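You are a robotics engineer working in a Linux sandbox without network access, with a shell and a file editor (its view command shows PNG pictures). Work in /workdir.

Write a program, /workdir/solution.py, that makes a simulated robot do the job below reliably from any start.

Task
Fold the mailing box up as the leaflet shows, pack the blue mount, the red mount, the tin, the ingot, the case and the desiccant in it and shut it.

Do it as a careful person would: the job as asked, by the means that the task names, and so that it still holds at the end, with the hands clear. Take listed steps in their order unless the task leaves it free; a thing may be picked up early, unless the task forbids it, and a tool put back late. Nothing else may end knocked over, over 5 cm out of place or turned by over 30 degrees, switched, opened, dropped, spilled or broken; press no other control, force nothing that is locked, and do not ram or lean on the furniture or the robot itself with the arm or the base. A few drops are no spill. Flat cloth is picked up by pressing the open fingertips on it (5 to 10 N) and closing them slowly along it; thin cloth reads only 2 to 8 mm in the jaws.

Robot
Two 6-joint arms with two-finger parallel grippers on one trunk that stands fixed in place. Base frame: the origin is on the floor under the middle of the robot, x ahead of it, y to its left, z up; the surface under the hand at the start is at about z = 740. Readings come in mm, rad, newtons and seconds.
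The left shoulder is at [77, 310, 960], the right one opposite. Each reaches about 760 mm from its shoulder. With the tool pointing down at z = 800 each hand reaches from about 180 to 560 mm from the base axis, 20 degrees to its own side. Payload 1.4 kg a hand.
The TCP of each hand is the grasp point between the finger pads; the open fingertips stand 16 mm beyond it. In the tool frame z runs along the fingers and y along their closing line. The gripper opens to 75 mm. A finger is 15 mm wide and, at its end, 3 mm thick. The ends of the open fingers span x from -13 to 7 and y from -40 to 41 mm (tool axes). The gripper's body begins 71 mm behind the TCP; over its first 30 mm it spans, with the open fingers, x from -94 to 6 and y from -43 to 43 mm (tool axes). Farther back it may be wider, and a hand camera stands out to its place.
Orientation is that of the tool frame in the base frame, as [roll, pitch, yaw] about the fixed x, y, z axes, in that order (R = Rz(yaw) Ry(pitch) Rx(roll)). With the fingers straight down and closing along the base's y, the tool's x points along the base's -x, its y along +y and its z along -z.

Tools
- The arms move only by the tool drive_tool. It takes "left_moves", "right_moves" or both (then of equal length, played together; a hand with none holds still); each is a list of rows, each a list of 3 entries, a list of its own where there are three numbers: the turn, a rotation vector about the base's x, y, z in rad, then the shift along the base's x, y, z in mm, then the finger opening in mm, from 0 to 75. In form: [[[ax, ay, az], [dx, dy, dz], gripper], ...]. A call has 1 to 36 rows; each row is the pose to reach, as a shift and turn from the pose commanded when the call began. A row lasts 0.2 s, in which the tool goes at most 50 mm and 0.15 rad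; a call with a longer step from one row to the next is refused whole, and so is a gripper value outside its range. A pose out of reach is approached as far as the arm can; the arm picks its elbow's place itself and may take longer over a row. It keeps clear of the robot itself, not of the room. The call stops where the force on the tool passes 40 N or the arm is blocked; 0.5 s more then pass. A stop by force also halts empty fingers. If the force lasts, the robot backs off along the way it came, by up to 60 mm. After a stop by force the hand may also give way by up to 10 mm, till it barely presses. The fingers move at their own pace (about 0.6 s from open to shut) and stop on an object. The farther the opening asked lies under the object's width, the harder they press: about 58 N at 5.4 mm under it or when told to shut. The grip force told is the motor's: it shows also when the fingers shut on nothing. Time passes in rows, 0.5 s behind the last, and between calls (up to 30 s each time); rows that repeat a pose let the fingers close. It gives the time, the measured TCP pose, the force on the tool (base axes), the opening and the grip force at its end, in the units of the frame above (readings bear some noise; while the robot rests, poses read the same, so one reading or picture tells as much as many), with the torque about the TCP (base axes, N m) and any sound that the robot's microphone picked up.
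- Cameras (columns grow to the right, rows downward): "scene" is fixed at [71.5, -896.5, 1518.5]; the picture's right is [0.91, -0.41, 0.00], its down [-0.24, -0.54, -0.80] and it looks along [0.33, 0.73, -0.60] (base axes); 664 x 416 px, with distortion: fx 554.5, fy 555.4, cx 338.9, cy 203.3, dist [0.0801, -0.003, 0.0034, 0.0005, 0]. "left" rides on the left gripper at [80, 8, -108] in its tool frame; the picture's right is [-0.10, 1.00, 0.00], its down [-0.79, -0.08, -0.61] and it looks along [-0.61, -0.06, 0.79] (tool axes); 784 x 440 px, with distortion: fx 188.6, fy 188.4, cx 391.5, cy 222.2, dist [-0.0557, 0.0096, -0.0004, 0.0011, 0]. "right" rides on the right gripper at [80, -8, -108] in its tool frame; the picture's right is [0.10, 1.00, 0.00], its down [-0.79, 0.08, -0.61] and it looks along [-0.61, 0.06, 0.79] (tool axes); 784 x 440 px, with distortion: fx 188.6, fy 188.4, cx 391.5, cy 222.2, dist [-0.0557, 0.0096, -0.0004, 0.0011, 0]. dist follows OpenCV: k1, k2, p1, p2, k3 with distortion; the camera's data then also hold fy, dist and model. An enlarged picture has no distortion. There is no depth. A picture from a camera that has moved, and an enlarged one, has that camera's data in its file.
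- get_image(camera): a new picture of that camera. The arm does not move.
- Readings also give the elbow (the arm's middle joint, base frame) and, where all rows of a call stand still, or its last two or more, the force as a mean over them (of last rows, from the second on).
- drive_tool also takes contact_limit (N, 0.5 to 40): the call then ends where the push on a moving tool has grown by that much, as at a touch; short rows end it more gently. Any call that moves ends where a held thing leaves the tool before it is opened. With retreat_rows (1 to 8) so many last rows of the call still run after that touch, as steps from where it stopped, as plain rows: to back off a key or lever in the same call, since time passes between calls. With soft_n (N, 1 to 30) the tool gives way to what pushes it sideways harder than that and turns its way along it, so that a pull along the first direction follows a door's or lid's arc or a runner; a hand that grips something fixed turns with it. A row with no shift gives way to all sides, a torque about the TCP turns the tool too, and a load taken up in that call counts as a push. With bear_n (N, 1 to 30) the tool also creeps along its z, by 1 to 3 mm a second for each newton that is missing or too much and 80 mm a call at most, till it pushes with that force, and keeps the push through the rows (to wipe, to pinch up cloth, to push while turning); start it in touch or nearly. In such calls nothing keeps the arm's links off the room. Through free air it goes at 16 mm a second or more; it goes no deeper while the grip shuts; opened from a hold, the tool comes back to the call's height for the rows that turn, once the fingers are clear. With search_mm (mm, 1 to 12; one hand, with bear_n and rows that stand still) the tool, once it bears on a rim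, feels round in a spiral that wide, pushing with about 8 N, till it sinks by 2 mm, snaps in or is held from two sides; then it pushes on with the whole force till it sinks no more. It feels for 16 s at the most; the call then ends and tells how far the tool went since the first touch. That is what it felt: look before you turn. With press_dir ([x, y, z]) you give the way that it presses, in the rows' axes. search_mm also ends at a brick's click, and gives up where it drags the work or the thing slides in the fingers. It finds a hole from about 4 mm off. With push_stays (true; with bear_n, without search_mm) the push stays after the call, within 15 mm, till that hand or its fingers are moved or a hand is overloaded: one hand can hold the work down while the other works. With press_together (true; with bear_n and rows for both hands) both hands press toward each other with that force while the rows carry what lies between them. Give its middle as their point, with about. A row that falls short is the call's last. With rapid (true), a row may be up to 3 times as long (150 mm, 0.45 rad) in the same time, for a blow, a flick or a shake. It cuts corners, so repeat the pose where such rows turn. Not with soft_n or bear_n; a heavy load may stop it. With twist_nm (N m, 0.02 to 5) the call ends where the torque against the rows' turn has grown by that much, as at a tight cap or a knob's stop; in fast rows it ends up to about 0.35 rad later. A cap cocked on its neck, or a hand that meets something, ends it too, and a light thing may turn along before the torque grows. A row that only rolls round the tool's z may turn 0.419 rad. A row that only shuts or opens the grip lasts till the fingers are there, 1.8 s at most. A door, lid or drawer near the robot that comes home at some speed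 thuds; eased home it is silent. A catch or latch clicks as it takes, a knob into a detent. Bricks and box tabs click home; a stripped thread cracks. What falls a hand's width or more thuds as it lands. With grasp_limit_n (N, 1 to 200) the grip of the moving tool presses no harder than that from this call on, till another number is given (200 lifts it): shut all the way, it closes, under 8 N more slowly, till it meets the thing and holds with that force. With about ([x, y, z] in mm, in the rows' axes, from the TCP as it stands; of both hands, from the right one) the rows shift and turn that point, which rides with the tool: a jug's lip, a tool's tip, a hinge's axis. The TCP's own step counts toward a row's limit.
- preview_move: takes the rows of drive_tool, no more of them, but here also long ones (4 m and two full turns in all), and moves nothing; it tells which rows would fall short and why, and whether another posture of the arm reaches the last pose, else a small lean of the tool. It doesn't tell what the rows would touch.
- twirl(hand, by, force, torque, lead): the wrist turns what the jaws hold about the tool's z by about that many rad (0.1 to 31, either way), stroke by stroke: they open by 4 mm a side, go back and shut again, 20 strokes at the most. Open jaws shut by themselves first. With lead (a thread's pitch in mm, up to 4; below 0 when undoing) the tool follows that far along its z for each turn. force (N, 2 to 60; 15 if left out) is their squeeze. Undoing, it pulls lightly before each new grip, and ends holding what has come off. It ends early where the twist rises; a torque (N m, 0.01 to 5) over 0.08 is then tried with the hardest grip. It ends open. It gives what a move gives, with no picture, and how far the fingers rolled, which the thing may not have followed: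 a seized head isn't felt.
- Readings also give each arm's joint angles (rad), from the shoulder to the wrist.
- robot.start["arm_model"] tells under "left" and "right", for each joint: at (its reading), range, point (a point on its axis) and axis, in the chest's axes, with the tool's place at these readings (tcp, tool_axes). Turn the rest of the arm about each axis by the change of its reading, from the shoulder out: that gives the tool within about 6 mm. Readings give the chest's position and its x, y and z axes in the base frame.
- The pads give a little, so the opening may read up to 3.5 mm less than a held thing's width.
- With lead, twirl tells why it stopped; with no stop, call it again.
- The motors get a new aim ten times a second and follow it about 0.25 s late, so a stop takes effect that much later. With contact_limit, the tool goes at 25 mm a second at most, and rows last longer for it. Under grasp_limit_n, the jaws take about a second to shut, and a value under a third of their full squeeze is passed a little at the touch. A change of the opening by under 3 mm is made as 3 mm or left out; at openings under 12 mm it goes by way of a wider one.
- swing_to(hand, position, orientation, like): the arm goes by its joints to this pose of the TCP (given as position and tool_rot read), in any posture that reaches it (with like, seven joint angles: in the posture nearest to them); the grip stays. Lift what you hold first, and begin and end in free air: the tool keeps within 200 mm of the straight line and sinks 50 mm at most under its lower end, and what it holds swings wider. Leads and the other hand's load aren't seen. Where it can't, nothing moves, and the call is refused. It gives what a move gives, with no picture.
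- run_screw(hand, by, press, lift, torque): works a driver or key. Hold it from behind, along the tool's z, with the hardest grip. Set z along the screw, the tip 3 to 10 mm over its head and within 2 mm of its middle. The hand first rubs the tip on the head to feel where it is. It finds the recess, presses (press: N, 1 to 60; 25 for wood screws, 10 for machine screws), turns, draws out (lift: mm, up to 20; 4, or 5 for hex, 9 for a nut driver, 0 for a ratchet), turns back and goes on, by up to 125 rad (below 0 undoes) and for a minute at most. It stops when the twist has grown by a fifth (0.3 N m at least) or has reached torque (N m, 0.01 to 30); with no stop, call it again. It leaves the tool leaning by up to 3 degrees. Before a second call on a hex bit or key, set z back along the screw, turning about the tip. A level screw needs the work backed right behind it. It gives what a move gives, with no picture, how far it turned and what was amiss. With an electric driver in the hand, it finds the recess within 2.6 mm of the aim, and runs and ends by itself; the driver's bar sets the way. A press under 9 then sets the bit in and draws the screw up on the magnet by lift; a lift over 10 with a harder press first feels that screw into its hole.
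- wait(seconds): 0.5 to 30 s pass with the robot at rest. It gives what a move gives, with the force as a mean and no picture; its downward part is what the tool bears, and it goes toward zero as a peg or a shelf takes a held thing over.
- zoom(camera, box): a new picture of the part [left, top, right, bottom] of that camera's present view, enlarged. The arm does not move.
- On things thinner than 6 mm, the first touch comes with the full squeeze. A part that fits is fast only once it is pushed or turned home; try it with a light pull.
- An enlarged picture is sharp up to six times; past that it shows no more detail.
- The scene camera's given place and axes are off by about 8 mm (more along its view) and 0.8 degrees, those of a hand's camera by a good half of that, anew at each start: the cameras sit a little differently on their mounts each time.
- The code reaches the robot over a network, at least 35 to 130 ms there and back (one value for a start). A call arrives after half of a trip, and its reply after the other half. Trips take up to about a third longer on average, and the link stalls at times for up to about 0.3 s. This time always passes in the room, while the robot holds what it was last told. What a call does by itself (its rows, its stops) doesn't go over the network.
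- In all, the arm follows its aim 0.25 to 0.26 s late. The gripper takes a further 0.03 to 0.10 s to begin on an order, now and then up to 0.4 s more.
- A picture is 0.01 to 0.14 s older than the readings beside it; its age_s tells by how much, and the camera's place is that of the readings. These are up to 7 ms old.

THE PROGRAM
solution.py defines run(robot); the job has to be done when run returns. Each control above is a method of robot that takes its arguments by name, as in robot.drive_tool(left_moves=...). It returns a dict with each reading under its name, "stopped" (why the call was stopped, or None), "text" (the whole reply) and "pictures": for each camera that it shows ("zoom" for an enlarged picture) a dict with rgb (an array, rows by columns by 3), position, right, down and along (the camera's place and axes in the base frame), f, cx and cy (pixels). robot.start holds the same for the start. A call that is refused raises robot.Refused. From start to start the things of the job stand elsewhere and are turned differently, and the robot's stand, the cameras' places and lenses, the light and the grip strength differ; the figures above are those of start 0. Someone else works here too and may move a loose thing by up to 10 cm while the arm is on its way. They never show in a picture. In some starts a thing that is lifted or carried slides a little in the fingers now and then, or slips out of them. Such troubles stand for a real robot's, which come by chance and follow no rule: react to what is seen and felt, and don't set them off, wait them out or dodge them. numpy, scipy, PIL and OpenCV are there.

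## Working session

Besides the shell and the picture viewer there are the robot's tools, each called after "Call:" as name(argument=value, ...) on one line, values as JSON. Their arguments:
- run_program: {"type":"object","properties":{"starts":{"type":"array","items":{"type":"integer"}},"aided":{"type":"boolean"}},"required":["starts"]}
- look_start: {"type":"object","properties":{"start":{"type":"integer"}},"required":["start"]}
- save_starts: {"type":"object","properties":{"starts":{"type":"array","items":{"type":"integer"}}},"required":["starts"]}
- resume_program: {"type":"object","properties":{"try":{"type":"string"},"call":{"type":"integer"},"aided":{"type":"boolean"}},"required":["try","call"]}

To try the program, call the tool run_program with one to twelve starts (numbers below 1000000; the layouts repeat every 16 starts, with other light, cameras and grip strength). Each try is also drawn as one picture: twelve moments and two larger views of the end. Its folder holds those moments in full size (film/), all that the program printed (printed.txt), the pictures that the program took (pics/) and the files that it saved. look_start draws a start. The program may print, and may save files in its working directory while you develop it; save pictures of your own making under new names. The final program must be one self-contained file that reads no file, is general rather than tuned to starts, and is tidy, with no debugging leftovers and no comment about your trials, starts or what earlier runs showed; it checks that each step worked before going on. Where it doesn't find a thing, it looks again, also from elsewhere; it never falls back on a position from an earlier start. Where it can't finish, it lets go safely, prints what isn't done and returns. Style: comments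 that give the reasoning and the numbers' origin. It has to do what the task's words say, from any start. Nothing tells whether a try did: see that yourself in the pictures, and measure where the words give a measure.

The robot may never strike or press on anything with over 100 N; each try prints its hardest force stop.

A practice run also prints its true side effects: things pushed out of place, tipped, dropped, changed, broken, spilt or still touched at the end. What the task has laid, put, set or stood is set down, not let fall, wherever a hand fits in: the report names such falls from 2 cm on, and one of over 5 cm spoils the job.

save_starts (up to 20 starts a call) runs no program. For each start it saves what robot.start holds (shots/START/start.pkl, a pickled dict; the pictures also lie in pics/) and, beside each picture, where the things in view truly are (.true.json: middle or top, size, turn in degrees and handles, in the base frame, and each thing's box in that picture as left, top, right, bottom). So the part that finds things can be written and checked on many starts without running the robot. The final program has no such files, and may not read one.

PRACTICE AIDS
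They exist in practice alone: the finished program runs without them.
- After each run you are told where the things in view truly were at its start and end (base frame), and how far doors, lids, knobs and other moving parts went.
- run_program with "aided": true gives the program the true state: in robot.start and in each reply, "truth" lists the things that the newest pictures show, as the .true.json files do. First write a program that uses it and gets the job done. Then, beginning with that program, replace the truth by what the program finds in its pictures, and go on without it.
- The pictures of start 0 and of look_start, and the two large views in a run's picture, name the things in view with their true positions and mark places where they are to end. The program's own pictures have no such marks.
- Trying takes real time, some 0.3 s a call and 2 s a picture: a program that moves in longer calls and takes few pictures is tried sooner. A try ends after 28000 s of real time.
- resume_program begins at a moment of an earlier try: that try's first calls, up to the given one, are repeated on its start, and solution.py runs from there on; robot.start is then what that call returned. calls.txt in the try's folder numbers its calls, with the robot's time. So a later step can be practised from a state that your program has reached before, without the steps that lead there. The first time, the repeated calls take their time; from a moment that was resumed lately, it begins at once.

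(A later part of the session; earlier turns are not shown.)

Call:
run_program(starts=[4,20,9,25], aided=true)

```text
start 4: the program ran to its end; ended at 260 s after 153 calls; force stops 1, the hardest at 40 N; side effects: none; picture: runs/066_start4/film.png
truly, at the start (base frame, mm): mailing box middle [419.0, 184.0, 741.0], turned -2.0 degrees; blue mount middle [461.0, -146.0, 749.0], turned 166.0 degrees; mailing box inside top [419.0, 186.0, 743.0], turned -2.0 degrees; red mount middle [288.0, -197.0, 749.0], turned -21.0 degrees; tin middle [325.0, -74.0, 750.0], turned -45.0 degrees; ingot middle [354.0, -286.0, 748.0], turned 109.0 degrees; case middle [405.0, -58.0, 749.0], turned 0.0 degrees; desiccant middle [558.0, -107.0, 751.0], turned -88.0 degrees; mailing box left front ear middle [295.0, 76.0, 741.0], turned to -0.0 degrees (shut 90.0, open 0.0); mailing box front wall middle [415.0, 74.0, 741.0], turned to -0.0 degrees (shut 90.0, open 0.0); mailing box left side middle [299.0, 189.0, 741.0], turned to 0.0 degrees (shut 90.0, open 0.0); mailing box wall top middle [415.0, 46.0, 741.0], turned to -0.0 degrees (shut 90.0, open 0.0); mailing box inner wall middle [414.0, 20.0, 741.0], turned to 0.0 degrees (shut 90.0, open 0.0); mailing box left back ear middle [303.0, 299.0, 741.0], turned to 0.0 degrees (shut 90.0, open 0.0); mailing box right front ear middle [536.0, 68.0, 741.0], turned to -0.0 degrees (shut 90.0, open 0.0); mailing box back wall middle [423.0, 295.0, 741.0], turned to -0.0 degrees (shut 90.0, open 0.0)
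truly, at the end (base frame, mm): mailing box middle [429.0, 191.0, 742.0], turned 1.0 degrees; blue mount middle [461.0, -146.0, 749.0], turned 166.0 degrees; mailing box inside top [429.0, 192.0, 743.0], turned 1.0 degrees; red mount middle [288.0, -197.0, 749.0], turned -21.0 degrees; tin middle [325.0, -74.0, 750.0], turned -45.0 degrees; ingot middle [354.0, -286.0, 748.0], turned 109.0 degrees; case middle [405.0, -58.0, 749.0], turned 0.0 degrees; desiccant middle [558.0, -107.0, 751.0], turned -88.0 degrees; mailing box back wall middle [427.0, 301.0, 742.0], turned to -0.0 degrees (shut 90.0, open 0.0); mailing box right back ear middle [547.0, 303.0, 746.0], turned to 0.1 degrees (shut 90.0, open 0.0); mailing box right lid wing middle [535.0, 412.0, 746.0], turned to 15.4 degrees (shut 90.0, open 0.0); mailing box lid middle [425.0, 407.0, 741.0], turned to 0.0 degrees (shut 90.0, open 0.0); mailing box right side middle [550.0, 193.0, 746.0], turned to 10.7 degrees (shut 90.0, open 0.0); mailing box left back ear middle [307.0, 298.0, 742.0], turned to 0.4 degrees (shut 90.0, open 0.0); mailing box left lid wing middle [315.0, 408.0, 743.0], turned to 3.9 degrees (shut 90.0, open 0.0); mailing box lid flap middle [424.0, 508.0, 742.0], turned to 0.3 degrees (shut 90.0, open 0.0)
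truly, parts that move: mailing box left front ear turns from 90 (shut) to 0 (open) degrees: -0 at the start, -0 to 0.3 on the way, 0.3 at the end; mailing box front wall turns from 90 (shut) to 0 (open) degrees: -0 at the start, -0 to 0.4 on the way, 0.3 at the end; mailing box left side turns from 90 (shut) to 0 (open) degrees: 0 at the start, 0 to 0.4 on the way, 0.3 at the end; mailing box wall top turns from 90 (shut) to 0 (open) degrees: -0 at the start, -0 to -0 on the way, 0 at the end; mailing box inner wall turns from 90 (shut) to 0 (open) degrees: 0 at the start, 0 to 0 on the way, 0 at the end; mailing box left back ear turns from 90 (shut) to 0 (open) degrees: 0 at the start, 0 to 0.4 on the way, 0.4 at the end; mailing box right front ear turns from 90 (shut) to 0 (open) degrees: -0 at the start, -0 to -0 on the way, -0 at the end; mailing box back wall turns from 90 (shut) to 0 (open) degrees: -0 at the start, -0.1 to 0.1 on the way, -0 at the end

start 20: the program ran to its end; ended at 237 s after 145 calls; force stops 0; side effects: none; picture: runs/066_start20/film.png
truly, at the start (base frame, mm): mailing box middle [419.0, 184.0, 741.0], turned -2.0 degrees; blue mount middle [461.0, -146.0, 749.0], turned 166.0 degrees; mailing box inside top [419.0, 186.0, 743.0], turned -2.0 degrees; red mount middle [288.0, -197.0, 749.0], turned -21.0 degrees; tin middle [325.0, -74.0, 750.0], turned -45.0 degrees; ingot middle [354.0, -286.0, 748.0], turned 109.0 degrees; case middle [405.0, -58.0, 749.0], turned 0.0 degrees; desiccant middle [558.0, -107.0, 751.0], turned -88.0 degrees; mailing box left front ear middle [295.0, 76.0, 741.0], turned to -0.0 degrees (shut 90.0, open 0.0); mailing box left side middle [299.0, 189.0, 741.0], turned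 to 0.0 degrees (shut 90.0, open 0.0); mailing box wall top middle [415.0, 46.0, 741.0], turned to -0.0 degrees (shut 90.0, open 0.0); mailing box inner wall middle [414.0, 20.0, 741.0], turned to 0.0 degrees (shut 90.0, open 0.0); mailing box front wall middle [415.0, 74.0, 741.0], turned to -0.0 degrees (shut 90.0, open 0.0); mailing box left back ear middle [303.0, 299.0, 741.0], turned to 0.0 degrees (shut 90.0, open 0.0); mailing box right front ear middle [536.0, 68.0, 741.0], turned to -0.0 degrees (shut 90.0, open 0.0); mailing box back wall middle [423.0, 295.0, 741.0], turned to -0.0 degrees (shut 90.0, open 0.0)
truly, at the end (base frame, mm): mailing box middle [477.0, 196.0, 742.0], turned 2.0 degrees; blue mount middle [461.0, -146.0, 749.0], turned 166.0 degrees; mailing box inside top [477.0, 198.0, 743.0], turned 2.0 degrees; red mount middle [288.0, -197.0, 749.0], turned -21.0 degrees; tin middle [325.0, -74.0, 750.0], turned -45.0 degrees; ingot middle [354.0, -286.0, 748.0], turned 109.0 degrees; case middle [405.0, -58.0, 749.0], turned 0.0 degrees; desiccant middle [558.0, -107.0, 751.0], turned -88.0 degrees; mailing box back wall middle [473.0, 307.0, 742.0], turned to -0.0 degrees (shut 90.0, open 0.0); mailing box lid middle [469.0, 412.0, 741.0], turned to 0.0 degrees (shut 90.0, open 0.0); mailing box left back ear middle [354.0, 302.0, 750.0], turned to 0.2 degrees (shut 90.0, open 0.0); mailing box right back ear middle [593.0, 310.0, 744.0], turned to 0.0 degrees (shut 90.0, open 0.0); mailing box right lid wing middle [579.0, 419.0, 742.0], turned to 0.8 degrees (shut 90.0, open 0.0); mailing box left lid wing middle [358.0, 411.0, 742.0], turned to 1.0 degrees (shut 90.0, open 0.0); mailing box lid flap middle [465.0, 513.0, 742.0],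 turned to 0.8 degrees (shut 90.0, open 0.0); mailing box left side middle [358.0, 192.0, 750.0], turned to 21.2 degrees (shut 90.0, open 0.0)
truly, parts that move: mailing box left front ear turns from 90 (shut) to 0 (open) degrees: -0 at the start, -0 to 0.3 on the way, 0.3 at the end; mailing box left side turns from 90 (shut) to 0 (open) degrees: 0 at the start, 0 to 45.9 on the way, 21.2 at the end; mailing box wall top turns from 90 (shut) to 0 (open) degrees: -0 at the start, -0 to -0 on the way, -0 at the end; mailing box inner wall turns from 90 (shut) to 0 (open) degrees: 0 at the start, 0 to 0 on the way, -0 at the end; mailing box front wall turns from 90 (shut) to 0 (open) degrees: -0 at the start, -0 to 0.4 on the way, 0.2 at the end; mailing box left back ear turns from 90 (shut) to 0 (open) degrees: 0 at the start, 0 to 0.3 on the way, 0.2 at the end; mailing box right front ear turns from 90 (shut) to 0 (open) degrees: -0 at the start, -0 to 0.1 on the way, 0 at the end; mailing box back wall turns from 90 (shut) to 0 (open) degrees: -0 at the start, -0.1 to 0.1 on the way, -0 at the end

start 9: the program ran to its end; ended at 247 s after 147 calls; force stops 0; side effects: none; picture: runs/066_start9/film.png
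truly, at the start (base frame, mm): mailing box middle [374.0, 107.0, 741.0], turned 7.0 degrees; blue mount middle [214.0, -107.0, 749.0], turned -132.0 degrees; mailing box inside top [374.0, 108.0, 743.0], turned 7.0 degrees; red mount middle [280.0, -233.0, 749.0], turned -51.0 degrees; tin middle [244.0, -393.0, 750.0], turned -86.0 degrees; ingot middle [357.0, -252.0, 748.0], turned -137.0 degrees; case middle [380.0, -375.0, 749.0], turned 18.0 degrees; desiccant middle [428.0, -287.0, 751.0], turned 56.0 degrees; mailing box left front ear middle [269.0, -20.0, 741.0], turned to -0.0 degrees (shut 90.0, open 0.0); mailing box inner wall middle [395.0, -57.0, 741.0], turned to 0.0 degrees (shut 90.0, open 0.0); mailing box wall top middle [391.0, -30.0, 741.0], turned to -0.0 degrees (shut 90.0, open 0.0); mailing box front wall middle [388.0, -3.0, 741.0], turned to -0.0 degrees (shut 90.0, open 0.0); mailing box left side middle [255.0, 92.0, 741.0], turned to 0.0 degrees (shut 90.0, open 0.0); mailing box right front ear middle [508.0, 10.0, 741.0], turned to -0.0 degrees (shut 90.0, open 0.0); mailing box left back ear middle [241.0, 201.0, 741.0], turned to 0.0 degrees (shut 90.0, open 0.0); mailing box back wall middle [360.0, 217.0, 741.0], turned to -0.0 degrees (shut 90.0, open 0.0)
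truly, at the end (base frame, mm): mailing box middle [400.0, 178.0, 742.0], turned 11.0 degrees; blue mount middle [214.0, -107.0, 749.0], turned -132.0 degrees; mailing box inside top [400.0, 179.0, 743.0], turned 11.0 degrees; red mount middle [280.0, -233.0, 749.0], turned -51.0 degrees; tin middle [244.0, -393.0, 750.0], turned -86.0 degrees; ingot middle [357.0, -252.0, 748.0], turned -137.0 degrees; case middle [380.0, -375.0, 749.0], turned 18.0 degrees; desiccant middle [428.0, -287.0, 751.0], turned 56.0 degrees; mailing box back wall middle [379.0, 286.0, 742.0], turned to -0.0 degrees (shut 90.0, open 0.0); mailing box right back ear middle [497.0, 309.0, 746.0], turned to 0.1 degrees (shut 90.0, open 0.0); mailing box lid middle [358.0, 390.0, 741.0], turned to 0.0 degrees (shut 90.0, open 0.0); mailing box right lid wing middle [465.0, 414.0, 747.0], turned to 18.4 degrees (shut 90.0, open 0.0); mailing box right side middle [518.0, 201.0, 746.0], turned to 11.7 degrees (shut 90.0, open 0.0); mailing box left lid wing middle [251.0, 372.0, 750.0], turned to 27.1 degrees (shut 90.0, open 0.0); mailing box left back ear middle [261.0, 263.0, 743.0], turned to 0.3 degrees (shut 90.0, open 0.0); mailing box lid flap middle [339.0, 489.0, 742.0], turned to 0.3 degrees (shut 90.0, open 0.0)
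truly, parts that move: mailing box left front ear turns from 90 (shut) to 0 (open) degrees: -0 at the start, -0 to 0.4 on the way, 0.3 at the end; mailing box inner wall turns from 90 (shut) to 0 (open) degrees: 0 at the start, 0 to 0 on the way, -0 at the end; mailing box wall top turns from 90 (shut) to 0 (open) degrees: -0 at the start, -0.1 to -0 on the way, -0 at the end; mailing box front wall turns from 90 (shut) to 0 (open) degrees: -0 at the start, -0 to 0.8 on the way, 0.1 at the end; mailing box left side turns from 90 (shut) to 0 (open) degrees: 0 at the start, 0 to 3.5 on the way, 3.5 at the end; mailing box right front ear turns from 90 (shut) to 0 (open) degrees: -0 at the start, -0 to -0 on the way, -0 at the end; mailing box left back ear turns from 90 (shut) to 0 (open) degrees: 0 at the start, 0 to 0.3 on the way, 0.3 at the end; mailing box back wall turns from 90 (shut) to 0 (open) degrees: -0 at the start, -0.3 to 0.1 on the way, -0 at the end

start 25: the program ran to its end; ended at 248 s after 151 calls; force stops 1, the hardest at 40 N; side effects: none; picture: runs/066_start25/film.png
truly, at the start (base frame, mm): mailing box middle [374.0, 107.0, 741.0], turned 7.0 degrees; blue mount middle [214.0, -106.0, 749.0], turned -132.0 degrees; mailing box inside top [374.0, 108.0, 743.0], turned 7.0 degrees; red mount middle [280.0, -233.0, 749.0], turned -51.0 degrees; tin middle [245.0, -393.0, 750.0], turned -86.0 degrees; ingot middle [358.0, -252.0, 748.0], turned -137.0 degrees; case middle [380.0, -375.0, 749.0], turned 18.0 degrees; desiccant middle [428.0, -286.0, 751.0], turned 56.0 degrees; mailing box left front ear middle [269.0, -20.0, 741.0], turned to -0.0 degrees (shut 90.0, open 0.0); mailing box wall top middle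 [391.0, -30.0, 741.0], turned to -0.0 degrees (shut 90.0, open 0.0); mailing box front wall middle [388.0, -3.0, 741.0], turned to -0.0 degrees (shut 90.0, open 0.0); mailing box left side middle [255.0, 92.0, 741.0], turned to 0.0 degrees (shut 90.0, open 0.0); mailing box inner wall middle [395.0, -57.0, 741.0], turned to 0.0 degrees (shut 90.0, open 0.0); mailing box left back ear middle [241.0, 201.0, 741.0], turned to 0.0 degrees (shut 90.0, open 0.0); mailing box right front ear middle [508.0, 10.0, 741.0], turned to -0.0 degrees (shut 90.0, open 0.0); mailing box back wall middle [360.0, 217.0, 741.0], turned to -0.0 degrees (shut 90.0, open 0.0)
truly, at the end (base frame, mm): mailing box middle [401.0, 180.0, 742.0], turned 12.0 degrees; blue mount middle [214.0, -106.0, 749.0], turned -132.0 degrees; mailing box inside top [401.0, 181.0, 743.0], turned 12.0 degrees; red mount middle [280.0, -233.0, 749.0], turned -51.0 degrees; tin middle [245.0, -393.0, 750.0], turned -86.0 degrees; ingot middle [358.0, -252.0, 748.0], turned -137.0 degrees; case middle [380.0, -375.0, 749.0], turned 18.0 degrees; desiccant middle [428.0, -286.0, 751.0], turned 56.0 degrees; mailing box back wall middle [378.0, 288.0, 742.0], turned to -0.2 degrees (shut 90.0, open 0.0); mailing box right back ear middle [495.0, 312.0, 746.0], turned to 0.1 degrees (shut 90.0, open 0.0); mailing box lid middle [356.0, 391.0, 741.0], turned to 0.2 degrees (shut 90.0, open 0.0); mailing box right lid wing middle [463.0, 417.0, 742.0], turned to 2.3 degrees (shut 90.0, open 0.0); mailing box right side middle [519.0, 205.0, 746.0], turned to 10.6 degrees (shut 90.0, open 0.0); mailing box left back ear middle [260.0, 262.0, 742.0], turned to 0.3 degrees (shut 90.0, open 0.0); mailing box left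 lid wing middle [247.0, 371.0, 742.0], turned to 0.6 degrees (shut 90.0, open 0.0); mailing box lid flap middle [335.0, 490.0, 742.0], turned to 0.5 degrees (shut 90.0, open 0.0)
truly, parts that move: mailing box left front ear turns from 90 (shut) to 0 (open) degrees: -0 at the start, -0 to 0.3 on the way, 0.3 at the end; mailing box wall top turns from 90 (shut) to 0 (open) degrees: -0 at the start, -0.1 to -0 on the way, -0.1 at the end; mailing box front wall turns from 90 (shut) to 0 (open) degrees: -0 at the start, -0 to 0.7 on the way, 0.1 at the end; mailing box left side turns from 90 (shut) to 0 (open) degrees: 0 at the start, 0 to 0.3 on the way, 0.1 at the end; mailing box inner wall turns from 90 (shut) to 0 (open) degrees: 0 at the start, 0 to 0 on the way, 0 at the end; mailing box left back ear turns from 90 (shut) to 0 (open) degrees: 0 at the start, 0 to 0.3 on the way, 0.3 at the end; mailing box right front ear turns from 90 (shut) to 0 (open) degrees: -0 at the start, -0.1 to -0 on the way, -0.1 at the end; mailing box back wall turns from 90 (shut) to 0 (open) degrees: -0 at the start, -0.2 to 0.2 on the way, -0.2 at the end
```

```bash
cd /workdir && for r in runs/066*; do echo == $r; grep 'LOOK twice' $r/log.txt | sed 's/.*err/err/; s/ev.*//' | tr '\n' ' '; echo; grep "FORK2\|LETGO\|RESYNC\|FAILED\|LOOK.*{'" $r/log.txt | sed 's/LOOK.*{/{/' | cut -c1-150; done
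```

```text
== runs/066_start20

[89 140s] LETGO Failed('the left hand stopped: stopped in row 8 (left hand): the arm was blocked (hand on something outside); the commanded pose is no
[93 143s] RESYNC [-2.7  0.7 -3.4]
[93 143s] FORK2 far side {'N': 18, 'sq': 12, 'P': 8}
[95 146s] {'far side': (7, 6.0)} 0.1s
[105 169s] FORK2 far wing 24 10 0 -4.5 w 63.1 38.1 36.6
[107 172s] {'far wing': (-1, 0.6)} 0.1s
[131 210s] FORK2 near side 24 14 8 -4.5 w 65.0 58.6 58.6
[133 213s] {'near side': (1, 21.2)} 0.1s
[143 234s] FORK2 near wing 24 18 12 -4.5 w 61.8 36.3 36.4
[145 237s] {'near side': (1, 21.2), 'near wing': (4, 1.0)} 0.4s
== runs/066_start25

[89 147s] LETGO Failed('the left hand stopped: stopped in row 8 (left hand): the arm was blocked (hand on something outside); the commanded pose is no
[93 150s] RESYNC [-3.8  1.1 -3.7]
[93 150s] FORK2 far side {'N': 24, 'sq': 18, 'P': 12}
[95 154s] {'far side': (11, 10.7)} 0.1s
[101 172s] LETGO Failed('the left hand stopped: stopped in row 8 (left hand): the arm was blocked (hand on something outside); the commanded pose is n
[105 176s] RESYNC [-2.9 -2.3 -3.1]
[105 176s] FORK2 far wing {'N': 18, 'sq': 12, 'P': 8}
[107 180s] {'far wing': (2, 2.2)} 0.1s
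[128 208s] {'far back ear': (3, 0.1)} 0.0s
[138 229s] FORK2 near side 24 10 0 -4.5 w 68.0 42.9 42.9
[140 232s] {'near side': (3, 0.1), 'far back ear': (4, 0.1)} 0.1s
[145 240s] LETGO Failed('the left hand stopped: stopped in row 1 (left hand): the force on the tool passed its limit at 40 N (the readings are from af
[149 244s] RESYNC [-0.7 -0.7 -1.4]
[149 244s] FORK2 near wing {'N': 24, 'sq': 14, 'P': 8}
[151 248s] {'near wing': (1, 0.6), 'far back ear': (3, 0.1)} 0.1s
== runs/066_start4

[89 145s] LETGO Failed('the left hand stopped: stopped in row 8 (left hand): the force on the tool passed its limit at 40 N (the readings are from aft
[93 149s] RESYNC [-2.8 -0.7 -3.4]
[93 149s] FORK2 far side {'N': 24, 'sq': 14, 'P': 8}
[95 153s] {'far side': (11, 10.7)} 0.1s
[108 180s] LETGO Failed('the left hand stopped: stopped in row 8 (left hand): the arm was blocked (hand on something outside); the commanded pose is n
[112 183s] RESYNC [-3.1 -1.4 -4.6]
[112 183s] FORK2 far wing {'N': 24, 'sq': 18, 'P': 12}
[114 186s] {'far wing': (15, 15.4)} 0.1s
[139 229s] FORK2 near side 18 12 8 -4.5 w 64.5 45.8 45.8
[141 233s] {'near side': (2, 0.4)} 0.1s
[151 256s] FORK2 near wing 24 10 0 -4.5 w 65.7 38.0 38.0
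[153 260s] {'near wing': (1, 3.9)} 0.1s
== runs/066_start9

[89 144s] LETGO Failed('the left hand stopped: stopped in row 8 (left hand): the arm was blocked (hand on something outside); the commanded pose is no
[93 148s] RESYNC [-2.6  1.2 -4.1]
[93 148s] FORK2 far side {'N': 24, 'sq': 18, 'P': 12}
[95 151s] {'far side': (12, 11.7)} 0.1s
[105 175s] FORK2 far wing 18 12 8 -4.5 w 58.4 43.7 35.2
[107 178s] {'far wing': (15, 18.4)} 0.1s
[123 199s] {'far back ear': (3, 0.1)} 0.0s
[133 220s] FORK2 near side 24 10 0 -4.5 w 68.3 43.0 43.0
[135 222s] {'near side': (5, 3.5), 'far side': (15, 11.7), 'far back ear': (4, 0.1)} 0.1s
[145 243s] FORK2 near wing 24 14 8 -4.5 w 63.7 55.2 55.0
[147 247s] {'near wing': (1, 27.1), 'far back ear': (3, 0.1)} 0.1s
```

```bash
cd /workdir && wc -l src/*.py dev/*.py && cat src/a_core.py src/b_box.py
```

```text
   350 src/a_core.py
   142 src/b_box.py
   155 src/c_sight.py
   132 src/d_things.py
   222 src/e_job.py
   205 src/f_carry.py
   205 src/g_fold.py
    55 src/h_steps.py
     3 src/z_run.py
    49 dev/bench.py
    28 dev/box.py
     3 dev/build.py
    35 dev/c7.py
    12 dev/cam.py
     6 dev/cfg.py
    14 dev/draw.py
    12 dev/ed.py
    84 dev/exp.py
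    35 dev/flat.py
    35 dev/kin.py
  1485 dev/main.py
    10 dev/mont.py
    12 dev/off.py
    60 dev/plan.py
   105 dev/prim.py
    67 dev/rig.py
   118 dev/steps.py
  3639 total
import contextlib
import itertools

import cv2
import numpy as np
from scipy.spatial.transform import Rotation

# Units: mm, N and degrees; only joint angles and rotation vectors are in rad. Poses are 4 x 4.
X, Y, Z = np.eye(3)
TABLE = 740.0
TIP = np.array([-1.0, 0.0, 16.0])  # middle of the fingertips, in the tool frame


class Failed(Exception):
    """A step did not do what it should."""


# ---------------------------------------------------------------- geometry

def sin(degrees):
    return np.sin(np.radians(degrees))


def cos(degrees):
    return np.cos(np.radians(degrees))


def unit(v):
    return v / np.linalg.norm(v, axis=-1, keepdims=True)


def spin(vector):
    """The matrix of a rotation vector."""
    return cv2.Rodrigues(np.asarray(vector, float))[0]


def spin_of(R):
    return Rotation.from_matrix(R).as_rotvec()


def turn(axis, degrees):
    return spin(np.radians(degrees) * np.asarray(axis, float))


def rigid(R=None, p=(0, 0, 0)):
    M = np.eye(4)
    if R is not None:
        M[:3, :3] = R
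    M[:3, 3] = p
    return M


def shift(x, y, z):
    return rigid(None, (x, y, z))


def about(point, R):
    return rigid(R, point - R @ point)


def inv(M):
    return rigid(M[:3, :3].T, -M[:3, :3].T @ M[:3, 3])


def apply(M, points):
    return np.asarray(points, float) @ M[:3, :3].T + M[:3, 3]


def nudge(six):
    """A small pose change from three turns (degrees) and three shifts."""
    return rigid(spin(np.radians(six[:3])), six[3:6])


def nudge_of(M):
    return np.r_[np.degrees(spin_of(M[:3, :3])), M[:3, 3]]


def on_table(x, y, yaw=0.0):
    return rigid(turn(Z, yaw), (x, y, TABLE))


def heading(v):
    return np.degrees(np.arctan2(v[1], v[0]))


def wrap(degrees, period=360):
    return (degrees + period / 2) % period - period / 2


def pointing(along, x_axis):
    """The tool's orientation from the direction of its fingers and of its x axis."""
    return np.column_stack([x_axis, np.cross(along, x_axis), along])


def upright(camera_side, lean=0.0, lean_side=0.0):
    """Fingers down and the camera toward one heading, then the wrist leant toward another."""
    down = pointing(-Z, np.array([cos(camera_side), sin(camera_side), 0]))
    return turn([-sin(lean_side), cos(lean_side), 0], lean) @ down


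def put(R, place, point=TIP):
    """The tool pose that has this orientation and brings a point of the tool to a place."""
    return rigid(R, np.asarray(place, float) - R @ point)


def finger(offset):
    """The tip of the finger that stands this far along the closing line."""
    return TIP + offset * Y


def between(A, B, t, point=TIP):
    R = spin(t * spin_of(B[:3, :3] @ A[:3, :3].T)) @ A[:3, :3]
    return put(R, (1 - t) * apply(A, point) + t * apply(B, point), point)


def gap(A, B):
    """How far two poses lie apart, in mm and in rad."""
    return np.linalg.norm(B[:3, 3] - A[:3, 3]), np.linalg.norm(spin_of(B[:3, :3] @ A[:3, :3].T))


# ---------------------------------------------------------------- the arms

JOINTS = [0, 1, 3, 4, 5, 6]  # the third of the seven listed joints does not move
# Joint stiffness in N m/rad, from how far the tool trails its command under a known force.
STIFFNESS = np.array([80.0, 80.0, 80.0, 10.0, 10.0, 10.0])
# Mean and spread of `Arm.errors` on this make of arm, measured with the hand cameras.
USUAL_ERRORS = np.r_[np.zeros(6), 0.04, 0.07, 0.45, 0.75, 0, -1.2, np.zeros(10)]
ERROR_SPREAD = np.r_[0.7, 1, 1, 2, 2, 2, 0.05, 0.08, 0.15, 0.25, 0.3, 0.5, 0.1, 14, 6, 5, [0.4] * 3, [5] * 3]
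PLAY = np.radians(0.12)  # the first joint trails its reading by this much


def camera_pose(picture):
    axes = np.array([picture['right'], picture['down'], picture['along']]).T
    return rigid(Rotation.from_matrix(axes).as_matrix(), picture['position'])


class Arm:
    """One arm: its kinematics, its errors and the command that it was last given.

    The readings lie some degrees off the truth. `errors` holds what explains that: the offsets
    of the six joints, the sag of four of them per N m, and small shifts of the arm's base and
    of its camera. All poses that go in or out are true ones.
    """

    def __init__(self, name, start):
        model = start['arm_model'][name]
        chest = rigid(None, (0, 0, round(start['chest position'][2])))
        self.name = name
        self.zero = np.array(model['at'])[JOINTS]
        self.low, self.high = np.array(model['range'])[JOINTS].T
        self.points = apply(chest, model['point'])[JOINTS]
        self.axes = unit(np.array(model['axis'])[JOINTS])
        self.tool = chest @ rigid(Rotation.from_matrix(np.array(model['tool_axes']).T).as_matrix(),
                                  model['tcp'])
        self.errors = USUAL_ERRORS.copy()
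        self.joints = self.zero
        self.opening = start[name + '_opening']  # the opening last asked for
        self.read(start)
        self.mount = inv(self.reading) @ camera_pose(start['pictures'][name])
        self.give_in()

    def read(self, reply):
        R = Rotation.from_euler('xyz', reply[self.name + '_tool_rot']).as_matrix()
        self.reading = rigid(R, reply[self.name + '_position'])
        joints = np.array(reply[self.name + '_joint angles'])[JOINTS]
        joints[0] = np.clip(self.joints[0], joints[0] - PLAY, joints[0] + PLAY)
        self.joints = joints
        self.width = reply[self.name + '_opening']

    def give_in(self):
        """After a stop the command lies where the tool is."""
        self.command, self.aim, self.bias = self.reading, self.joints, np.zeros(6)

    def chain(self, q):
        """The tool pose that these joint angles give, with each joint's point and axis."""
        M, points, axes = np.eye(4), [], []
        for point, axis, angle in zip(self.points, self.axes, q - self.zero):
            points.append(apply(M, point))
            axes.append(M[:3, :3] @ axis)
            M = M @ about(point, spin(axis * angle))
        return M @ self.tool, np.array(points), np.array(axes)

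    def bend(self, q, errors):
        """What the true joint angles have over their readings."""
        M, points, axes = self.chain(q)
        # Rough masses in kg of upper arm, forearm, wrist and hand, and the joints that bear each.
        loads = ((1.5, points[1:3].mean(0), 2), (1.0, points[2:4].mean(0), 3),
                 (0.4, points[4], 4), (0.9, apply(M, (-44, 0, -100)), 6))
        torque = np.zeros(6)
        for mass, place, n in loads:
            torque[:n] -= 9.81e-3 * mass * (np.cross(axes[:n], place - points[:n]))[:, 2]
        return np.radians(errors[:6] + np.r_[0, errors[6:10], 0] * torque)

    def pose(self, q=None, errors=None):
        """The true pose of the tool at these readings, by default the present ones."""
        q = self.joints if q is None else q
        errors = self.errors if errors is None else errors
        base = rigid(None, self.points[1])
        return base @ nudge(errors[10:16]) @ inv(base) @ self.chain(q + self.bend(q, errors))[0]

    def eye(self, q=None, errors=None):
        errors = self.errors if errors is None else errors
        return self.pose(q, errors) @ self.mount @ nudge(errors[16:])

    def solve(self, goal, q=None):
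        """The readings that bring the tool to a true pose, and by how many mm they miss it.

        At a joint's end the fingertips' place goes before the tool's direction: a turn of 1 rad
        counts as 100 mm.
        """
        if q is None:  # elbow up, facing the goal
            facing = heading(goal[:3, 3] - self.points[0])
            roll = wrap(facing + 180 - heading(goal[:3, 0]))
            q = np.radians([facing * self.axes[0, 2], 45, 75, 60, 90, roll * self.axes[0, 2]])
        low, high = self.low + 0.015, self.high - 0.015
        q = np.clip(q, low, high)
        base = rigid(None, self.points[1])
        goal = base @ inv(nudge(self.errors[10:16])) @ inv(base) @ goal
        bend, step = self.bend(q, self.errors), np.zeros(6)
        for _ in range(40):
            if np.abs(step).max() > 0.02:
                bend = self.bend(q, self.errors)
            M, points, axes = self.chain(q + bend)
            tip = apply(M, TIP)
            miss = np.r_[apply(goal, TIP) - tip, 100 * spin_of(goal[:3, :3] @ M[:3, :3].T)]
            J = np.vstack([np.cross(axes, tip - points).T, 100 * axes.T])
            pull = J.T @ miss
            J[:, ((q <= low) & (pull < 0)) | ((q >= high) & (pull > 0))] = 0
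            step = np.linalg.solve(J.T @ J + 20 * np.eye(6), J.T @ miss)
            if np.abs(step).max() < 2e-4:
                break
            q = np.clip(q + step * min(1, 0.4 / np.abs(step).max()), low, high)
        return q, np.linalg.norm(miss)

    def spring(self, q, force, point):
        """How far the joints' commands have to lie beyond q to push with this force."""
        M, points, axes = self.chain(q)
        return np.cross(axes, apply(M, point) - points) @ force / 1000 / STIFFNESS

    def margin(self, q):
        return np.degrees(min((q - self.low).min(), (self.high - q).min()))


class Rig:
    """The robot, moved by true poses. Those of `move` are given in the frame `self.frame`."""

    def __init__(self, robot):
        self.robot = robot
        self.left, self.right = Arm('left', robot.start), Arm('right', robot.start)
        self.frame = np.eye(4)
        self.heard = ''

    def call(self, name, **arguments):
        reply = getattr(self.robot, name)(**arguments)
        if 'left_position' in reply:
            self.left.read(reply)
            self.right.read(reply)
        self.heard += ''.join(line for line in reply['text'].splitlines() if 'heard' in line)
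        return reply

    def wait(self, seconds):
        self.call('wait', seconds=seconds)

    def play(self, arm, rows, **options):
        """Drives through rows of (joint aim, joint bias, opening)."""
        for first in range(0, len(rows), 36):
            moves, start = [], arm.command
            for arm.aim, arm.bias, arm.opening in rows[first:first + 36]:
                arm.command = arm.chain(np.clip(arm.aim + arm.bias, arm.low + 0.01, arm.high - 0.01))[0]
                moves.append([spin_of(arm.command[:3, :3] @ start[:3, :3].T).tolist(),
                              (arm.command[:3, 3] - start[:3, 3]).tolist(),
                              float(np.clip(arm.opening, 0, 75))])
            reply = self.call('drive_tool', **{arm.name + '_moves': moves}, **options)
            if reply['stopped'] or 'hand out of reach' in reply['text']:
                arm.give_in()
                raise Failed(f'the {arm.name} hand stopped: {reply["stopped"] or "out of reach"}')

    @staticmethod
    def rows(arm, knots, mm, rad):
        """Cuts the way between knots of (aim, bias, opening) into rows of at most mm and rad."""
        rows = []
        for a, b in zip(knots, knots[1:]):
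            far, angle = gap(arm.chain(a[0] + a[1])[0], arm.chain(b[0] + b[1])[0])
            n = int(max(far / mm, angle / rad)) + 1
            rows += [[u + (v - u) * (i + 1) / n for u, v in zip(a, b)] for i in range(n)]
        return rows

    def move(self, arm, poses, opening=None, push=None, point=TIP, mm=35, rad=0.12, rest=0,
             **options):
        """Leads the fingertips along straight lines through one pose or several.

        The joints are soft, so a force is made by commanding beyond the pose: `push` is that
        force at `point`. It and `opening` are one for all poses or a list with one for each.
        """
        poses = poses if isinstance(poses, list) else [poses]
        pushes = push if isinstance(push, list) else [push] * len(poses)
        openings = opening if isinstance(opening, list) else [opening] * len(poses)
        at_once = opening is not None and not isinstance(opening, list)
        knots = [(arm.aim, arm.bias, opening if at_once else arm.opening)]
        here = arm.pose(arm.aim)
        for pose, force, width in zip(poses, pushes, openings):
            goal, (q, bias, was) = self.frame @ pose, knots[-1]
            far, angle = gap(here, goal)
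            n = int(max(far / mm, angle / rad)) + 1
            force = np.zeros(3) if force is None else self.frame[:3, :3] @ np.array(force, float)
            for t in np.arange(1, n + 1) / n:
                q, miss = arm.solve(between(here, goal, t, point), q)
                if miss > 20:
                    raise Failed(f'a pose is out of the {arm.name} arm\'s reach')
                knots.append((q, (1 - t) * bias + t * arm.spring(q, force, point),
                              was if width is None else was + t * (width - was)))
            here = goal
        rows = self.rows(arm, knots, min(1.2 * mm, 46), min(1.2 * rad, 0.14))
        self.play(arm, rows + rows[-1:] * rest, **options)

    def steer(self, arm, pose, times=1):
        """Brings the tool to a pose against an unknown load: what it lacks is added to the command."""
        for _ in range(times):
            q = arm.solve(self.frame @ pose, arm.aim)[0]
            bias = arm.bias + arm.aim - arm.joints
            self.play(arm, self.rows(arm, [(arm.aim, arm.bias, arm.opening), (q, bias, arm.opening)],
                                     6, 0.05))

    def grip(self, arm, opening, rest=2, **options):
        self.play(arm, [(arm.aim, arm.bias, opening)] * (1 + rest), **options)

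    def swing(self, arm, goal, opening=None):
        """Goes through free air to a pose of the base frame, by the joints, so that none wraps."""
        q, miss = arm.solve(goal)
        if miss > 60:
            raise Failed(f'a pose is out of the {arm.name} arm\'s reach')
        opening = arm.opening if opening is None else opening
        start, knots = arm.aim, [(arm.aim, arm.bias, opening)]
        floor = min(apply(arm.pose(start), TIP)[2], apply(goal, TIP)[2])
        n = int(np.abs(q - start).max() / 0.1) + 1
        for t in np.arange(1, n + 1) / n:
            way = start + t * (q - start)
            pose = arm.pose(way)
            dip = floor - apply(pose, TIP)[2]
            if dip > 2:
                way = arm.solve(shift(0, 0, dip) @ pose, way)[0]
            knots.append((way, np.zeros(6), opening))
        self.play(arm, self.rows(arm, knots, 44, 0.135))

    def where(self, arm):
        """The true pose of the tool in `self.frame`."""
        return inv(self.frame) @ arm.pose()

    def tip(self, arm, point=TIP):
        return apply(self.where(arm), point)
# ---------------------------------------------------------------- the box

# The box frame lies on the table under the middle of the box's floor. Its y ("v") runs from the
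# front wall to the lid, its x ("u") from the side near the robot to the far one. The outlines
# are those of the flat blank, measured in pictures. A hinge's angle is 0 when it is flat.
CARD = 3.0


class Panel:
    def __init__(self, parent, hinge, out, outline, span):
        self.parent, self.span = parent, span  # span: the angles that its hinge can have
        self.hinge = np.array([*hinge, CARD / 2])
        self.out = np.array([*out, 0.0])  # from the hinge across the panel
        self.axis = np.cross(self.out, Z)
        self.along = np.abs(self.axis)
        corners = np.array(outline, float)
        if cv2.contourArea(corners.astype(np.float32), True) < 0:
            corners = corners[::-1]
        self.corners = corners
        self.length = ((corners - hinge) @ out).max()
        hull = cv2.convexHull(corners.astype(np.float32))[:, 0].astype(float)
        sides = unit(np.roll(hull, -1, 0) - hull)
        self.walls = np.c_[sides[:, 1], -sides[:, 0]]
        self.limits = (self.walls * hull).sum(1)

    def covers(self, points, margin=0.0):
        return (points[..., :2] @ self.walls.T < self.limits + margin).all(-1)


def make_panels():
    def both(half):
        return half + [(-u, v) for u, v in reversed(half)]

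    tabs = [(93.8, -141.3), (91.3, -184), (70, -184), (69, -187), (37, -187), (36, -184)]
    ear = [(100.3, 83.3), (143, 83.3), (143, 119), (133.7, 140), (100.3, 140)]
    wing = [(92.5, 139.5), (104.5, 146.5), (121, 163.5), (132.7, 184.5), (132.7, 275.5), (92.5, 290.5)]
    side = [(96.5, -83.3), (145, -83.3), (145, 83.3), (96.5, 83.3)]
    panels = {
        'floor': Panel(None, (0, 0), (0, 1), both([(96.5, -86.6), (96.5, 86.6)]), (0, 0)),
        'front wall': Panel('floor', (0, -86.6), (0, -1), both([(97.5, -86.6), (97.5, -134.7)]), (-2, 100)),
        'wall top': Panel('front wall', (0, -134.7), (0, -1), both([(93.8, -134.7), (93.8, -141.3)]), (-10, 100)),
        'inner wall': Panel('wall top', (0, -141.3), (0, -1), both(tabs), (-20, 110)),
        'back wall': Panel('floor', (0, 86.6), (0, 1), both([(97.5, 86.6), (97.5, 134.3)]), (-2, 100)),
        'lid': Panel('back wall', (0, 134.3), (0, 1), both([(92.5, 134.3), (92.5, 297.6)]), (-30, 100)),
        'flap': Panel('lid', (0, 297.6), (0, 1), both([(88, 297.6), (76.6, 337)]), (-2, 120)),
    }
    for name, s in (('near', -1), ('far', 1)):
        panels[name + ' side'] = Panel('floor', (s * 96.5, 0), (s, 0), [(s * u, v) for u, v in side], (-2, 115))
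        panels[name + ' wing'] = Panel('lid', (s * 92.5, 215), (s, 0), [(s * u, v) for u, v in wing], (-2, 115))
        for end, t in (('front', -1), ('back', 1)):
            panels[f'{name} {end} ear'] = Panel(name + ' side', (s * 121, t * 83.3), (0, t),
                                                [(s * u, t * v) for u, v in ear], (-12, 120))
    return panels


PANELS = make_panels()
NAMES = list(PANELS)
HINGES = NAMES[1:]


def lineage(name):
    return [] if name == 'floor' else [name] + lineage(PANELS[name].parent)


def folded(name, angles):
    """Takes a panel's points from the flat blank to where they are in the box frame."""
    M = np.eye(4)
    for link in lineage(name):
        M = about(PANELS[link].hinge, turn(PANELS[link].axis, angles.get(link, 0.0))) @ M
    return M


def rim_points():
    """Points along all outlines: place, outward direction, panel, and whether the edge is cut."""
    rows = []
    for index, (name, panel) in enumerate(PANELS.items()):
        for a, b in zip(panel.corners, np.roll(panel.corners, -1, 0)):
            length = np.linalg.norm(b - a)
            way = (b - a) / length
            out = np.array([way[1], -way[0]])
            for t in np.linspace(3, length - 3, int(length / 5)) if length > 10 else []:
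                point = a + t * way
                joined = any(other.covers(point + out) for other in PANELS.values() if other is not panel)
                rows.append([*point, 0, *out, 0, index, not joined])
    rows = np.array(rows)
    return rows[:, :3], rows[:, 3:6], rows[:, 6].astype(int), rows[:, 7] > 0


RIM, RIM_OUT, RIM_PANEL, RIM_CUT = rim_points()
MOVED_BY = np.array([[hinge in lineage(name) for hinge in HINGES] for name in NAMES])


class Box:
    """What is known of the box: its pose and the angle of each hinge."""

    def __init__(self, pose, angles=None):
        self.pose = pose
        self.angles = dict(angles) if angles else dict.fromkeys(HINGES, 0.0)

    @property
    def place(self):
        return np.array([*self.pose[:2, 3], heading(self.pose[:3, 0])])

    def frames(self):
        frames = {'floor': self.pose}
        for name in HINGES:
            panel = PANELS[name]
            frames[name] = frames[panel.parent] @ about(panel.hinge, turn(panel.axis, self.angles[name]))
        return np.array([frames[name] for name in NAMES])

    def corners(self):
        return np.vstack([apply(M, np.c_[panel.corners, np.full(len(panel.corners), CARD / 2)])
                          for M, panel in zip(self.frames(), PANELS.values())])

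    def hits(self, eye, points, frames=None):
        """For each panel, at which share of the way from the eye to each point it is crossed."""
        shares = []
        for M, panel in zip(self.frames() if frames is None else frames, PANELS.values()):
            a = (eye - M[:3, 3]) @ M[:3, :3]
            d = (points - eye) @ M[:3, :3]
            share = (CARD / 2 - a[2]) / (d[:, 2] + 1e-9)
            shares.append(np.where((share > 0) & panel.covers(a + share[:, None] * d, 0.7), share, np.inf))
        return np.array(shares)

    def edges(self, eye, chosen=slice(None)):
        """The rim points where an eye sees the white face end in a brown cut or in the table.

        Gives their places, outward directions, directions along the edge and panels.
        """
        frames, panel, cut = self.frames(), RIM_PANEL[chosen], RIM_CUT[chosen]
        R, p = frames[panel, :3, :3], frames[panel, :3, 3]
        points = np.einsum('nij,nj->ni', R, RIM[chosen]) + p
        out, normal = np.einsum('nij,nj->ni', R, RIM_OUT[chosen]), R[:, :, 2]
        sight = unit(eye - points)
        facing = (sight * normal).sum(1)
        points = points + CARD * normal * (facing > 0)[:, None]
        own = np.arange(len(NAMES))[:, None] == panel
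        hidden = (np.where(own, np.inf, self.hits(eye, points - 2 * out, frames)) < 0.985).any(0)
        beyond = self.hits(eye, points + 4 * out, frames).min(0)
        brown = cut & ((sight * out).sum(1) > 0.3) & (beyond > 0.985)
        seen = ~hidden & (np.abs(facing) > 0.2) & (brown | np.isinf(beyond))
        return points[seen], out[seen], np.cross(normal, out)[seen], panel[seen]
```

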